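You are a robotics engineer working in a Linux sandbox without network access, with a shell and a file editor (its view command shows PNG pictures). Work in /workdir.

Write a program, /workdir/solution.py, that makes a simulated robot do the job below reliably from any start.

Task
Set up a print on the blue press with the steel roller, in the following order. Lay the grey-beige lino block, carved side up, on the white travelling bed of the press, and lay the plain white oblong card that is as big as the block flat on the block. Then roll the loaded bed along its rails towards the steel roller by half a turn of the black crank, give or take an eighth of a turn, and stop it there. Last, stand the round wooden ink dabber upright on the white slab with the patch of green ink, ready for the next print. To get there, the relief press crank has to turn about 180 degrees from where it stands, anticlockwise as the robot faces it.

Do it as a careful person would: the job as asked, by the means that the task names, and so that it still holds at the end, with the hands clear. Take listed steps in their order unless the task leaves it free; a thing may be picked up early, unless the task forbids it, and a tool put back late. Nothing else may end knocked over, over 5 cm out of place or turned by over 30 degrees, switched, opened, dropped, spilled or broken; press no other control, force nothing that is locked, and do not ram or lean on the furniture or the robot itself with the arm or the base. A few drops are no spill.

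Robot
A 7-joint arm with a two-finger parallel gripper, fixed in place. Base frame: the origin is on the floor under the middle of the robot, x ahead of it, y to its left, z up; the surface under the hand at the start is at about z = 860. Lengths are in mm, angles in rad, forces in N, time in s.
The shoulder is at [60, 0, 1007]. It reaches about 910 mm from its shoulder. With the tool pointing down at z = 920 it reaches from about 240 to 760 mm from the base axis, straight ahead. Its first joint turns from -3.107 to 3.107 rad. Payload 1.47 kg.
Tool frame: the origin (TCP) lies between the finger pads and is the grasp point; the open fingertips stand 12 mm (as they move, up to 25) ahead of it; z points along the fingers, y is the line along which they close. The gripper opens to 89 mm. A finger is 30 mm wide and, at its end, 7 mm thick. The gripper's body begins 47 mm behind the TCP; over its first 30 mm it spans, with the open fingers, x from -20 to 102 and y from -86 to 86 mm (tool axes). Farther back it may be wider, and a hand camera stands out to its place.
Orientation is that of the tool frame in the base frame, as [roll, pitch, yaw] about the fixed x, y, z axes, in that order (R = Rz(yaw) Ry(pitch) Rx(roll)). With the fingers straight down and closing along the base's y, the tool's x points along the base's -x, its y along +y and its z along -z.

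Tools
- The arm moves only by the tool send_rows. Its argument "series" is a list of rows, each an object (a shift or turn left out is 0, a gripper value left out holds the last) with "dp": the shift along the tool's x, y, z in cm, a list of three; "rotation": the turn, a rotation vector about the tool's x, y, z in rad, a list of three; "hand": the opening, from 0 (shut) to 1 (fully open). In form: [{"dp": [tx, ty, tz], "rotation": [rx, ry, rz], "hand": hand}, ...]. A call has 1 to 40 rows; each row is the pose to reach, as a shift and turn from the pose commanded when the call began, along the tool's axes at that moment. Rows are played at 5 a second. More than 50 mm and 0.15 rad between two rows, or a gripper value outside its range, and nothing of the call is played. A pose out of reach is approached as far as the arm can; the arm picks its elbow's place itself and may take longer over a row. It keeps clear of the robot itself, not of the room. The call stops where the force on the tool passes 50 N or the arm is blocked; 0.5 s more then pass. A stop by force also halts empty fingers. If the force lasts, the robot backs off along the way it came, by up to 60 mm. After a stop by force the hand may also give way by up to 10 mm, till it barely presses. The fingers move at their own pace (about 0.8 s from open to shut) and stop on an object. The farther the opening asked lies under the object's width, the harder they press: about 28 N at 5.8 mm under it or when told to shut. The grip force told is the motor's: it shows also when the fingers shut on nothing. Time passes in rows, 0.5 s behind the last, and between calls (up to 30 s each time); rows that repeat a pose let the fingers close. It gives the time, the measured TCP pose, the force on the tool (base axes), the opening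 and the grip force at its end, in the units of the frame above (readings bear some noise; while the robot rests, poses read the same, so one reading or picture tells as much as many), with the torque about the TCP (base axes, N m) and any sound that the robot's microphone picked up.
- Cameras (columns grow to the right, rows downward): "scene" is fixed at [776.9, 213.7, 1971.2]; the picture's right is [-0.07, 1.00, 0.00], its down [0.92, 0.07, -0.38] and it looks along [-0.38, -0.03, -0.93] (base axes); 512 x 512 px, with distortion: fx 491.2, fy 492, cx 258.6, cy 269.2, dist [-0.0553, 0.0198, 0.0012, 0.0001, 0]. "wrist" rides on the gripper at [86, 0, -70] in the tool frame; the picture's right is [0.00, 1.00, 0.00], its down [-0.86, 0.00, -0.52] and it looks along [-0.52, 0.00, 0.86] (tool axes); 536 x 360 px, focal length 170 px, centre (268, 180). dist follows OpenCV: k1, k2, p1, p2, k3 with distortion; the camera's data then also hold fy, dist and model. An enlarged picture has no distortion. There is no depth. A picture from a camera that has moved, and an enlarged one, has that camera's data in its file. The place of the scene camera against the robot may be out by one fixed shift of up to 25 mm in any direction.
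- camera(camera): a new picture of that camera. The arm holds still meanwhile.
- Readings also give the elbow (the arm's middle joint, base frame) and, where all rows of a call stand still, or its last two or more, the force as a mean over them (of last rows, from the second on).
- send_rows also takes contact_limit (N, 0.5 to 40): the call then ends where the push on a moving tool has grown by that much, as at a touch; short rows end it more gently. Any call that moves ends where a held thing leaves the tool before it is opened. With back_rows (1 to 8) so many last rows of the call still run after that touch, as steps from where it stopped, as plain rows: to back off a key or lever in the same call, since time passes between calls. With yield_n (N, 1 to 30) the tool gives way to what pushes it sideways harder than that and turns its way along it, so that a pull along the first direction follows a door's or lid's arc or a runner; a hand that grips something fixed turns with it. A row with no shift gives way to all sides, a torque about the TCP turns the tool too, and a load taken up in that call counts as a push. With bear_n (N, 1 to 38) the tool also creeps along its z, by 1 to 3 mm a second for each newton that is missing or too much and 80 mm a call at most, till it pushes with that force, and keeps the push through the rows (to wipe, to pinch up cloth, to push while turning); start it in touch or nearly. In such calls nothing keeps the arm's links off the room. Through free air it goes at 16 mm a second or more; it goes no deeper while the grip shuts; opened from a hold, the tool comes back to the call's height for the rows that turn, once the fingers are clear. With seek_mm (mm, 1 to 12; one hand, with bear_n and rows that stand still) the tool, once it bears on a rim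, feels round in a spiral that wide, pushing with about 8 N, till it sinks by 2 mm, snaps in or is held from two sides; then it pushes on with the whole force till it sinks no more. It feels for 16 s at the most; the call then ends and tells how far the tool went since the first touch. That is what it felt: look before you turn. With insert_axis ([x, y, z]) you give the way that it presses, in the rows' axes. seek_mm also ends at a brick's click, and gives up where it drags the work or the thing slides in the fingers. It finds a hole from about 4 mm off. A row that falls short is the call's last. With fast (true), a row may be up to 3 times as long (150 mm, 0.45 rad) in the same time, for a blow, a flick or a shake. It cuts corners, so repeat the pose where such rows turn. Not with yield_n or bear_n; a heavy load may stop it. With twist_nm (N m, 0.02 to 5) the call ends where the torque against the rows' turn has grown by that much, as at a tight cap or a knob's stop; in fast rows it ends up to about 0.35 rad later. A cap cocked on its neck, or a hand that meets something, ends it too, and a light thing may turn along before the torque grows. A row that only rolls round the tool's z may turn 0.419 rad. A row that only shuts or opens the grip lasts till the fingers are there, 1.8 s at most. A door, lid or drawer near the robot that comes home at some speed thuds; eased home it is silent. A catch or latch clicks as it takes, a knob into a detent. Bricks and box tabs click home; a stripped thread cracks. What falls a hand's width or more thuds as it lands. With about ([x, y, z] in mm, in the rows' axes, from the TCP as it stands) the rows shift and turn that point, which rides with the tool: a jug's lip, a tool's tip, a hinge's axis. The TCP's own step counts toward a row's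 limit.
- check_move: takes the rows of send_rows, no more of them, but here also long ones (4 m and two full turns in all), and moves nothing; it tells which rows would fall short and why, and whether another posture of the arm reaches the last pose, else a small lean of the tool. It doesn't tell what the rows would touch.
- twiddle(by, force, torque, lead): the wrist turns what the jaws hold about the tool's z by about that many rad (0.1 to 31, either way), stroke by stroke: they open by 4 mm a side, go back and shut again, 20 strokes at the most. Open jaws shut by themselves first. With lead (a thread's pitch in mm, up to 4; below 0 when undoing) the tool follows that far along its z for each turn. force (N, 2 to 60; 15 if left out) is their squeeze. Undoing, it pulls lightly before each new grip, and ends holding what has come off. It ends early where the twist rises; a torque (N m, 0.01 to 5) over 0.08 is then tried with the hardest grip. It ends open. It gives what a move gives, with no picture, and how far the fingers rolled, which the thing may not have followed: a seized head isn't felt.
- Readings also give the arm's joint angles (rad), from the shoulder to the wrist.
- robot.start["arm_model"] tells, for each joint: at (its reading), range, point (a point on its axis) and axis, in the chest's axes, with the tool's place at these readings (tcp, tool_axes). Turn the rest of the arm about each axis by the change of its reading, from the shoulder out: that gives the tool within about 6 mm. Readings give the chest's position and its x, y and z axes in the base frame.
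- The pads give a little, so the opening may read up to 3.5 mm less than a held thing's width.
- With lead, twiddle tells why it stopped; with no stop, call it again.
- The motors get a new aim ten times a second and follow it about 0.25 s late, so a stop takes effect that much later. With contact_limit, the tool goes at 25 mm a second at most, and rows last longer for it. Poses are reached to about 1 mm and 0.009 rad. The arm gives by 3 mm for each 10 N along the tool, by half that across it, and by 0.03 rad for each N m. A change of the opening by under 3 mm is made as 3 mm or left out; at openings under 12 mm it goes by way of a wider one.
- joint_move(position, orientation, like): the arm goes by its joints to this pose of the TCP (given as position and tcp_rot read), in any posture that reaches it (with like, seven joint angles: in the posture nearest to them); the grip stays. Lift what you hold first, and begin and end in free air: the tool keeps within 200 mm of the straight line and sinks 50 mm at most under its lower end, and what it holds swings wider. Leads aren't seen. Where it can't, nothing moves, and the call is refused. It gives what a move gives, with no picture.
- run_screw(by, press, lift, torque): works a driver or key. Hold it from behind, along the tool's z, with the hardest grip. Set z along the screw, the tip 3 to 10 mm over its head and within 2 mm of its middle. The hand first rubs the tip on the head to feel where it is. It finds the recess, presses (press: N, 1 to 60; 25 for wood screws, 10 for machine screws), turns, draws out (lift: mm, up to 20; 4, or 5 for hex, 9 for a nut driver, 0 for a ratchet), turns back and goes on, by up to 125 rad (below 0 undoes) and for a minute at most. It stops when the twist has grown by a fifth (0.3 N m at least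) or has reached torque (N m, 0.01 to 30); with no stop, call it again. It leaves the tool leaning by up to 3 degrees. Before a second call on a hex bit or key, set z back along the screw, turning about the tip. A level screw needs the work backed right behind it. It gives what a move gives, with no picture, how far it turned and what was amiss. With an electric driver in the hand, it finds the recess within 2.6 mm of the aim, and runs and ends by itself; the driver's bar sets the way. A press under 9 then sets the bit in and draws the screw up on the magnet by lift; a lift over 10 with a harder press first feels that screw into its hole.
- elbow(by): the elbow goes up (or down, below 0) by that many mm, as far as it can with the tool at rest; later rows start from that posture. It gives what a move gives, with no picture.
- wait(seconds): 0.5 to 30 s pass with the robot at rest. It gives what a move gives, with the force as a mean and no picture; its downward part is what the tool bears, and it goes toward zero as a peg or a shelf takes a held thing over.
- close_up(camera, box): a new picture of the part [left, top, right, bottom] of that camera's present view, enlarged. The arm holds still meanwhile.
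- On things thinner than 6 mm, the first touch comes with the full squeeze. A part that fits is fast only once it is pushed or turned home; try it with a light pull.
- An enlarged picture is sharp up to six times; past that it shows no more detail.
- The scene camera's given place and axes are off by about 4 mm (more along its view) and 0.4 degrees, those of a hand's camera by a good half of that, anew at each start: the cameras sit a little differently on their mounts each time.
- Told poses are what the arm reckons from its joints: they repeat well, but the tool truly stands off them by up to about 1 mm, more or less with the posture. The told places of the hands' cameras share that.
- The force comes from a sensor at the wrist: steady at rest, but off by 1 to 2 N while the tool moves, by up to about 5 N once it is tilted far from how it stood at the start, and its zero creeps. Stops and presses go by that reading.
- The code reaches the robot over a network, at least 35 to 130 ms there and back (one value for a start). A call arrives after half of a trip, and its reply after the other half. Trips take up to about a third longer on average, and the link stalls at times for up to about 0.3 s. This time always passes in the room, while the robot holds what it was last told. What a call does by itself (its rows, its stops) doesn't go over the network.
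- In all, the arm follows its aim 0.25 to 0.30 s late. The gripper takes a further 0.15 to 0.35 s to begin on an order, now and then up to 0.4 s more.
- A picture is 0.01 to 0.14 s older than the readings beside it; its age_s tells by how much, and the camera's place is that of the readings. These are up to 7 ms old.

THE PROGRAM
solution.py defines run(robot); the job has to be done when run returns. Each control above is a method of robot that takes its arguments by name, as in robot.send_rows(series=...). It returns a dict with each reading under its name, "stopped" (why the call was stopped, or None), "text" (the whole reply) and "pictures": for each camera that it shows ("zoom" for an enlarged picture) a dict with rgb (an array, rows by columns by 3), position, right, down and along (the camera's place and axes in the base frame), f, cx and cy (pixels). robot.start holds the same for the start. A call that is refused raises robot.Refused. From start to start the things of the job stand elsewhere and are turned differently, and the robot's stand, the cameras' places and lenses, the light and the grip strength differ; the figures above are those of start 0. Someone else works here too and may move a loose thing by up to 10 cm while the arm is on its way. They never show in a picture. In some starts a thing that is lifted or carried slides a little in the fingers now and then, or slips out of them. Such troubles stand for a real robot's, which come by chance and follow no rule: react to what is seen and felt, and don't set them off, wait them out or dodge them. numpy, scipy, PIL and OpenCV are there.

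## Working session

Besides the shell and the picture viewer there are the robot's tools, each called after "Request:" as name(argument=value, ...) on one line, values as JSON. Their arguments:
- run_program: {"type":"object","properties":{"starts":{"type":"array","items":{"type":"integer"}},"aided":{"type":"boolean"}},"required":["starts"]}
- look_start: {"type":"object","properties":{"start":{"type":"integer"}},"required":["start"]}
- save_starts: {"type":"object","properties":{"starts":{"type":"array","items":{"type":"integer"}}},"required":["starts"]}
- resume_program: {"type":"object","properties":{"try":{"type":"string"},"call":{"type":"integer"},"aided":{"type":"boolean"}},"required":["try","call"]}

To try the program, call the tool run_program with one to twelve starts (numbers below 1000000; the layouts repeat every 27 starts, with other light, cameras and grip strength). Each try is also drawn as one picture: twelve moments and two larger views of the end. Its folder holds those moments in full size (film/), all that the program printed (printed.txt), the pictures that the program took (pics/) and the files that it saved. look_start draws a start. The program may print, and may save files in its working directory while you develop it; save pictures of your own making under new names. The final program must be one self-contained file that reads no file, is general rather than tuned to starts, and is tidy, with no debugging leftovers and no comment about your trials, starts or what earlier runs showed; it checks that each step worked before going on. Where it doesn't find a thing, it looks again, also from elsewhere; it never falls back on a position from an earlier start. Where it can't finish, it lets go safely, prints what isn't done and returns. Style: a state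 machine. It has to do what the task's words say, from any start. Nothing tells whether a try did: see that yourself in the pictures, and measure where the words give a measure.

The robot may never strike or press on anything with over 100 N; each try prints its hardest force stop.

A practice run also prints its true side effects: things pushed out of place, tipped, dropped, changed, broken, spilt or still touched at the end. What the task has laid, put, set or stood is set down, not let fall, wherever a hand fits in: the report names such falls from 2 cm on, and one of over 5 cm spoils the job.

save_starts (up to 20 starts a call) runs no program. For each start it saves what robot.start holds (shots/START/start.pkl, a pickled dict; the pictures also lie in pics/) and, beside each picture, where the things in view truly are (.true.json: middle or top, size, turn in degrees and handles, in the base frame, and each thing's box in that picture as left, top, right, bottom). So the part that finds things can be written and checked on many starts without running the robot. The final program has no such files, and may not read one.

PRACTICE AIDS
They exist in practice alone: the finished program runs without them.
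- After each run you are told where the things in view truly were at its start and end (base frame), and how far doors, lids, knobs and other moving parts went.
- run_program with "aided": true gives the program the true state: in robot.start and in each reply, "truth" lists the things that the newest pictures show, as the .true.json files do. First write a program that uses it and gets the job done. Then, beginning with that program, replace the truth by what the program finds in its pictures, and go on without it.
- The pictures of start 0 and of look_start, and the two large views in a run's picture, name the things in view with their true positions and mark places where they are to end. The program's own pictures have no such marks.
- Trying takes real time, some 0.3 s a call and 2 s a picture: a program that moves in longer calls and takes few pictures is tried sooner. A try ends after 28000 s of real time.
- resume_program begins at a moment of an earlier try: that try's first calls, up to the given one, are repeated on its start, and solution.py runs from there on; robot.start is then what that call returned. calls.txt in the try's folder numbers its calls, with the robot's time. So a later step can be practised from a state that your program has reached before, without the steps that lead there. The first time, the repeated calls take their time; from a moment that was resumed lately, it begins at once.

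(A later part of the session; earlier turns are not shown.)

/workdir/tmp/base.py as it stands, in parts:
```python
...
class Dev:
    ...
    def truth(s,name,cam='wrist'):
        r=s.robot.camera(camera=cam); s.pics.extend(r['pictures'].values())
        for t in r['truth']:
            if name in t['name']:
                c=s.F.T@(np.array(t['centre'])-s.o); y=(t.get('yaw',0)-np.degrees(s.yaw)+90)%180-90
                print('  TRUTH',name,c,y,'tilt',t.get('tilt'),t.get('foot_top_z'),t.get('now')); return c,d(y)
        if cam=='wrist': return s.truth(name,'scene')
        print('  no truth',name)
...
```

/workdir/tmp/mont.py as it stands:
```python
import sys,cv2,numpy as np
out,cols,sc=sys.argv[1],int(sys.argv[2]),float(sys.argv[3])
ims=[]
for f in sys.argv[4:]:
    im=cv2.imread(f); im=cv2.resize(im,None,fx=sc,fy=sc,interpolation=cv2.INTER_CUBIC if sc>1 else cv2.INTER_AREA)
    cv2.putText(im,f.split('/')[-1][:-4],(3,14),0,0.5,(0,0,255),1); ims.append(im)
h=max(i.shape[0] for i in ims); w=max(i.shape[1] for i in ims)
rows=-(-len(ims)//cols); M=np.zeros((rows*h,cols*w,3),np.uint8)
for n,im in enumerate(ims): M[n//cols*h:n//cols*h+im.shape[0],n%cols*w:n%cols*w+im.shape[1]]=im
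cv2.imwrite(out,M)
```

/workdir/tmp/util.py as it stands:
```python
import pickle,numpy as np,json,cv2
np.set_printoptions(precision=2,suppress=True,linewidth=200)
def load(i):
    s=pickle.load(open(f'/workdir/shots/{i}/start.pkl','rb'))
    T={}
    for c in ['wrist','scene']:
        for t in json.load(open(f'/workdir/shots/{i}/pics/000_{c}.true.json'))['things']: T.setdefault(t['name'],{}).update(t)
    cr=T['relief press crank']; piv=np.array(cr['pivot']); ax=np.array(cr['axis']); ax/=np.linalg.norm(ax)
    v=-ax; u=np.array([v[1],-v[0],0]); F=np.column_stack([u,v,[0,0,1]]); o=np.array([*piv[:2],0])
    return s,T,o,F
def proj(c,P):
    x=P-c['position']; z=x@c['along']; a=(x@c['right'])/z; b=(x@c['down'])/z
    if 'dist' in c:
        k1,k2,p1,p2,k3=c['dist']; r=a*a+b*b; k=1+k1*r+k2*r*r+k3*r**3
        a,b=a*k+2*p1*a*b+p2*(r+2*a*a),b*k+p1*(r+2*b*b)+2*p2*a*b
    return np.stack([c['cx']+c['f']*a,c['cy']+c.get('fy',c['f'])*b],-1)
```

View /workdir/tmp/a.png

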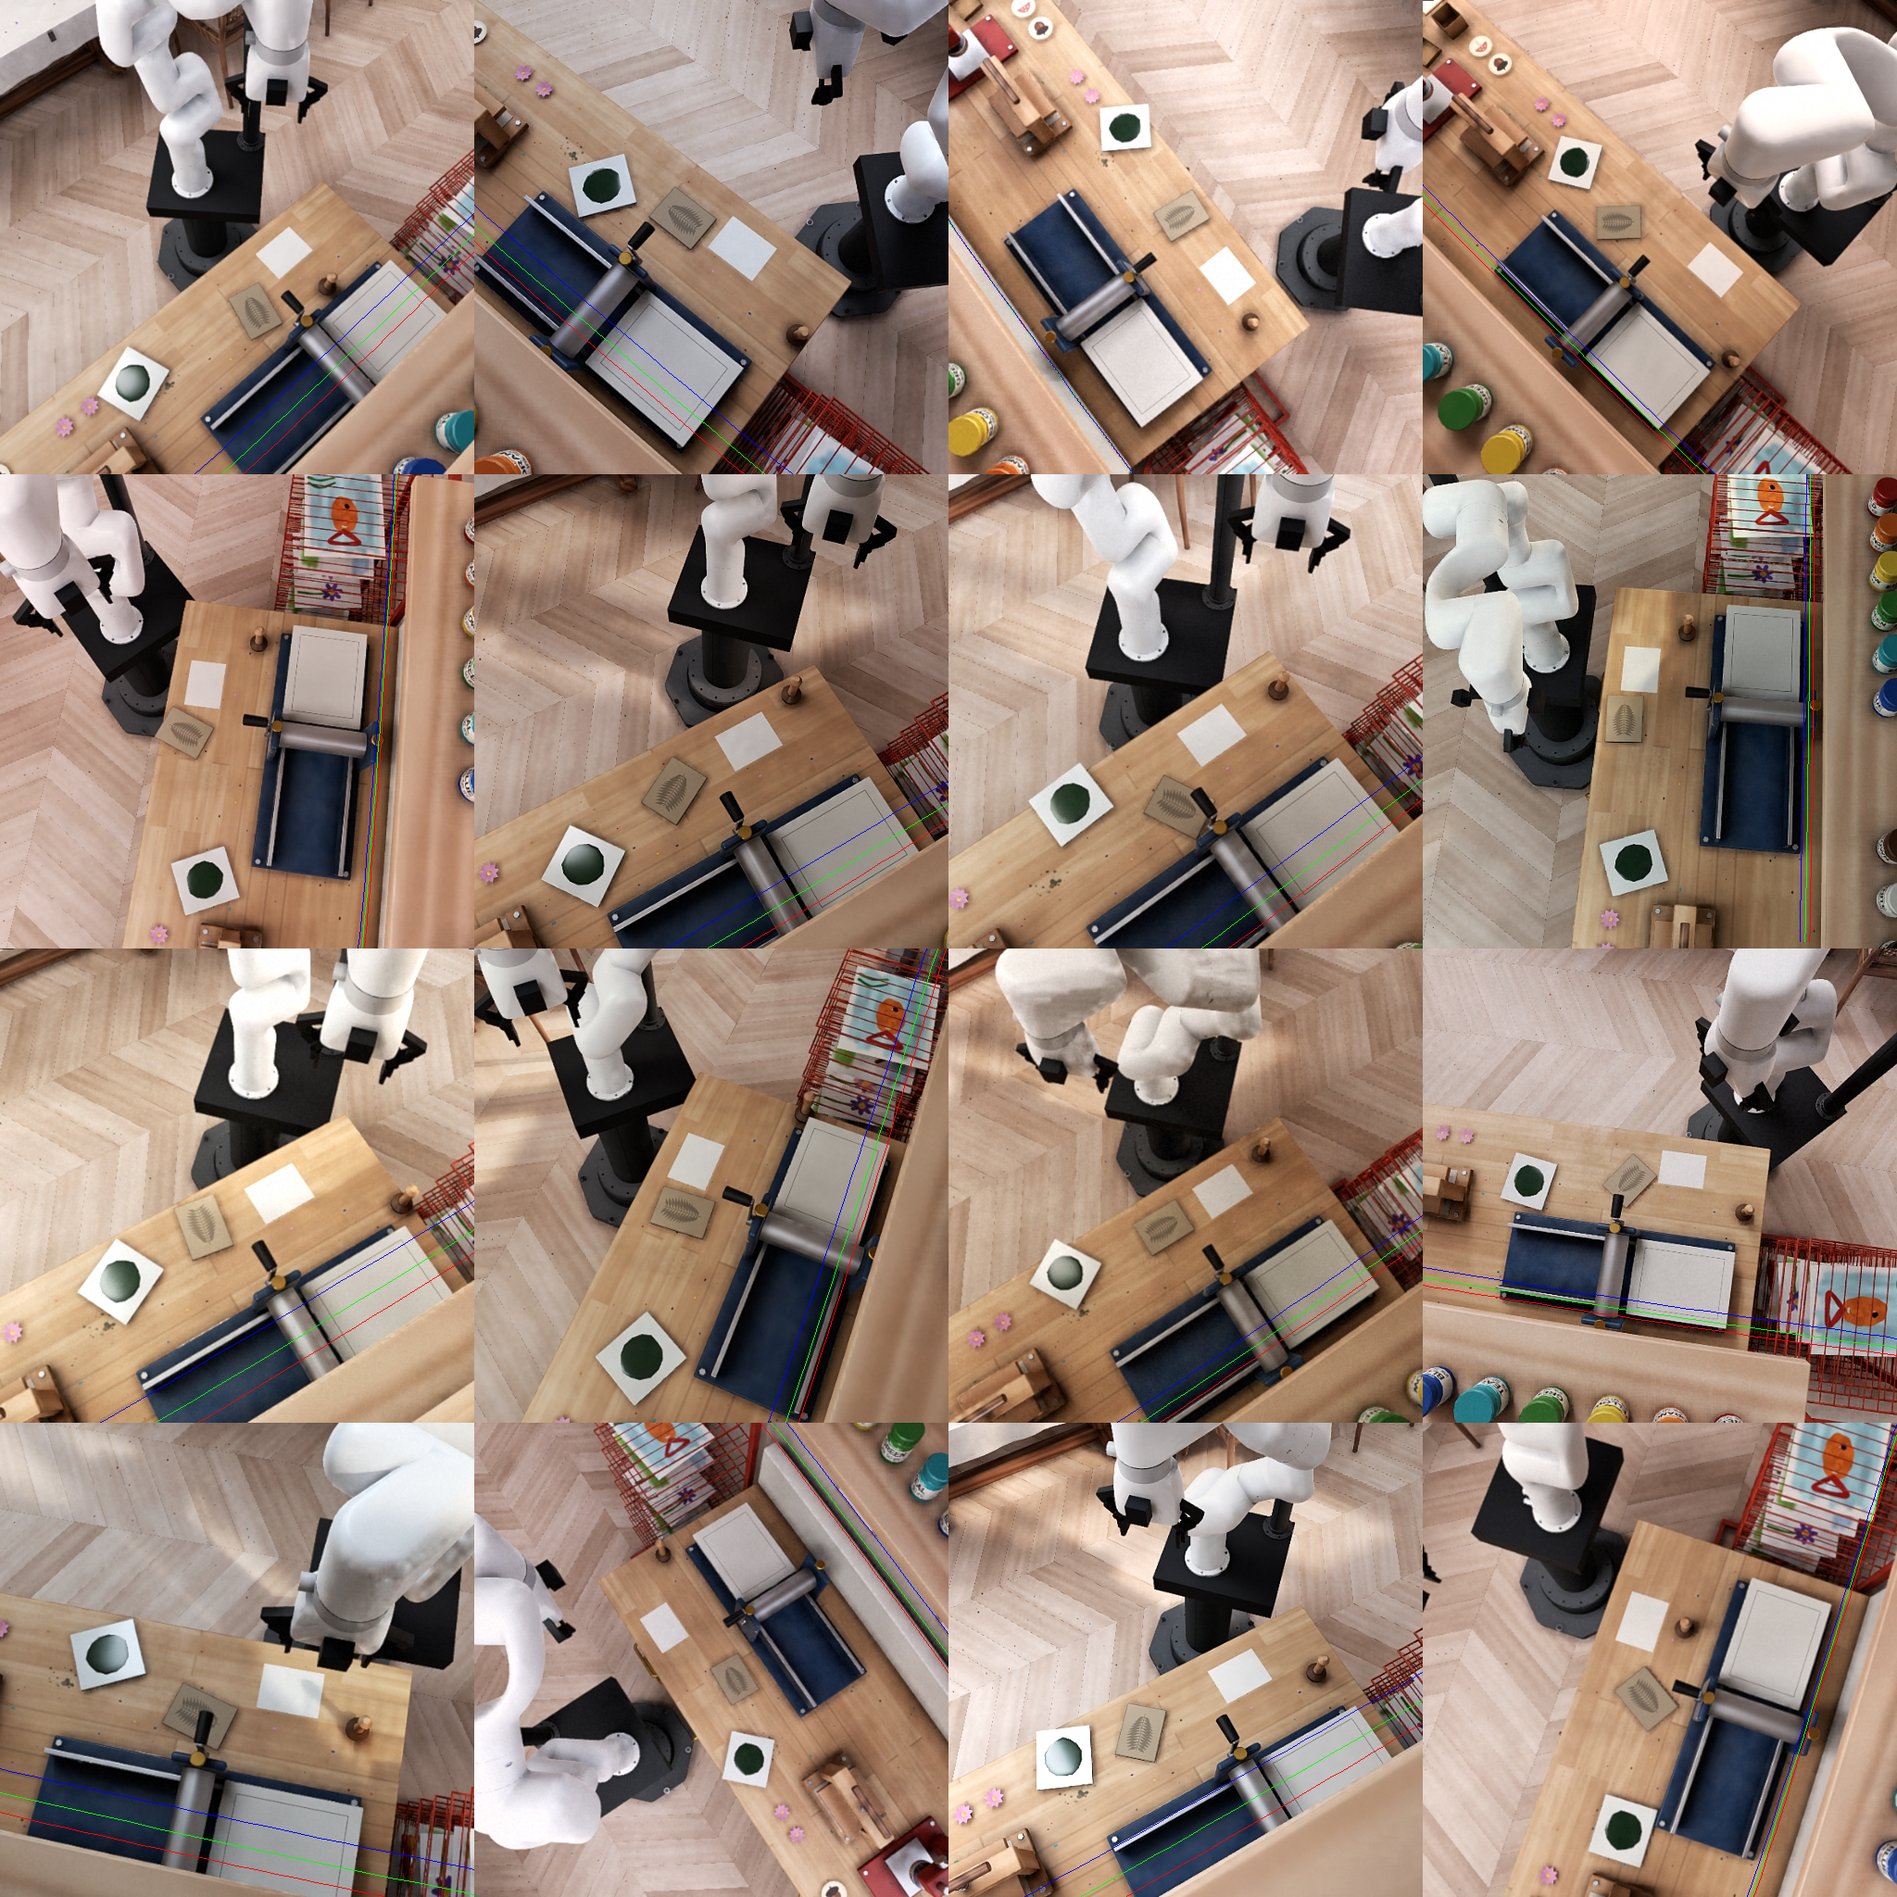

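```bash
cd /workdir/tmp; cat > t.py <<'EOF'
from util import *
k=2048/1932
# points read off the montage on the shelf's front edge (start, x, y in montage px)
obs=[(0,330,483),(0,483,313),(1,483,312),(1,670,483),(2,966,235),(2,1135,470),(5,1449,215),(5,1720,483),(6,418,500),(6,400,950),(13,1270,966),(13,1449,862),(20,290,1449),(20,483,1338),(24,1449,1328),(24,1843,1385),(25,0,1868),(25,300,1932),(26,795,1449),(26,966,1690),(9,1200,1932),(9,1449,1755)]
A=[];b=[]
for i,x,y in obs:
    s,T,o,F=load(i); c=s['pictures']['scene']
    x=min(x,1931)*k;y=min(y,1931)*k
    idx=[0,1,2,5,6,8,13,18,20,21,23,24,25,26,9,3].index(i); x-=512*(idx%4); y-=512*(idx//4)
    p=cv2.undistortPoints(np.array([[[x,y]]],float),np.array([[c['f'],0,c['cx']],[0,c['fy'],c['cy']],[0,0,1]]),c['dist'])[0,0]
    d=F.T@(p[0]*c['right']+p[1]*c['down']+c['along']); C=F.T@(c['position']-o)
    n=np.array([d[2],-d[1]]);n/=np.linalg.norm(n); A.append(n);b.append(n@C[1:])
x=np.linalg.lstsq(np.array(A),np.array(b),rcond=None)[0];print(x,np.array(A)@x-b)
EOF
python t.py; cd ..; python tmp/mont.py tmp/m0.png 3 1.2 runs/005_start4/pics/00[2-9]*.png runs/005_start4/pics/01*.png
```

```text
[  50.47 1330.25] [ 36.82  25.4   24.2   27.64 -17.45 -15.33 -18.47 -20.27  -6.06   6.66 -19.12   9.41  13.14  23.24  -2.81  -6.69  -9.59 -13.09   5.29  -9.77  -4.15 -30.28]
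```

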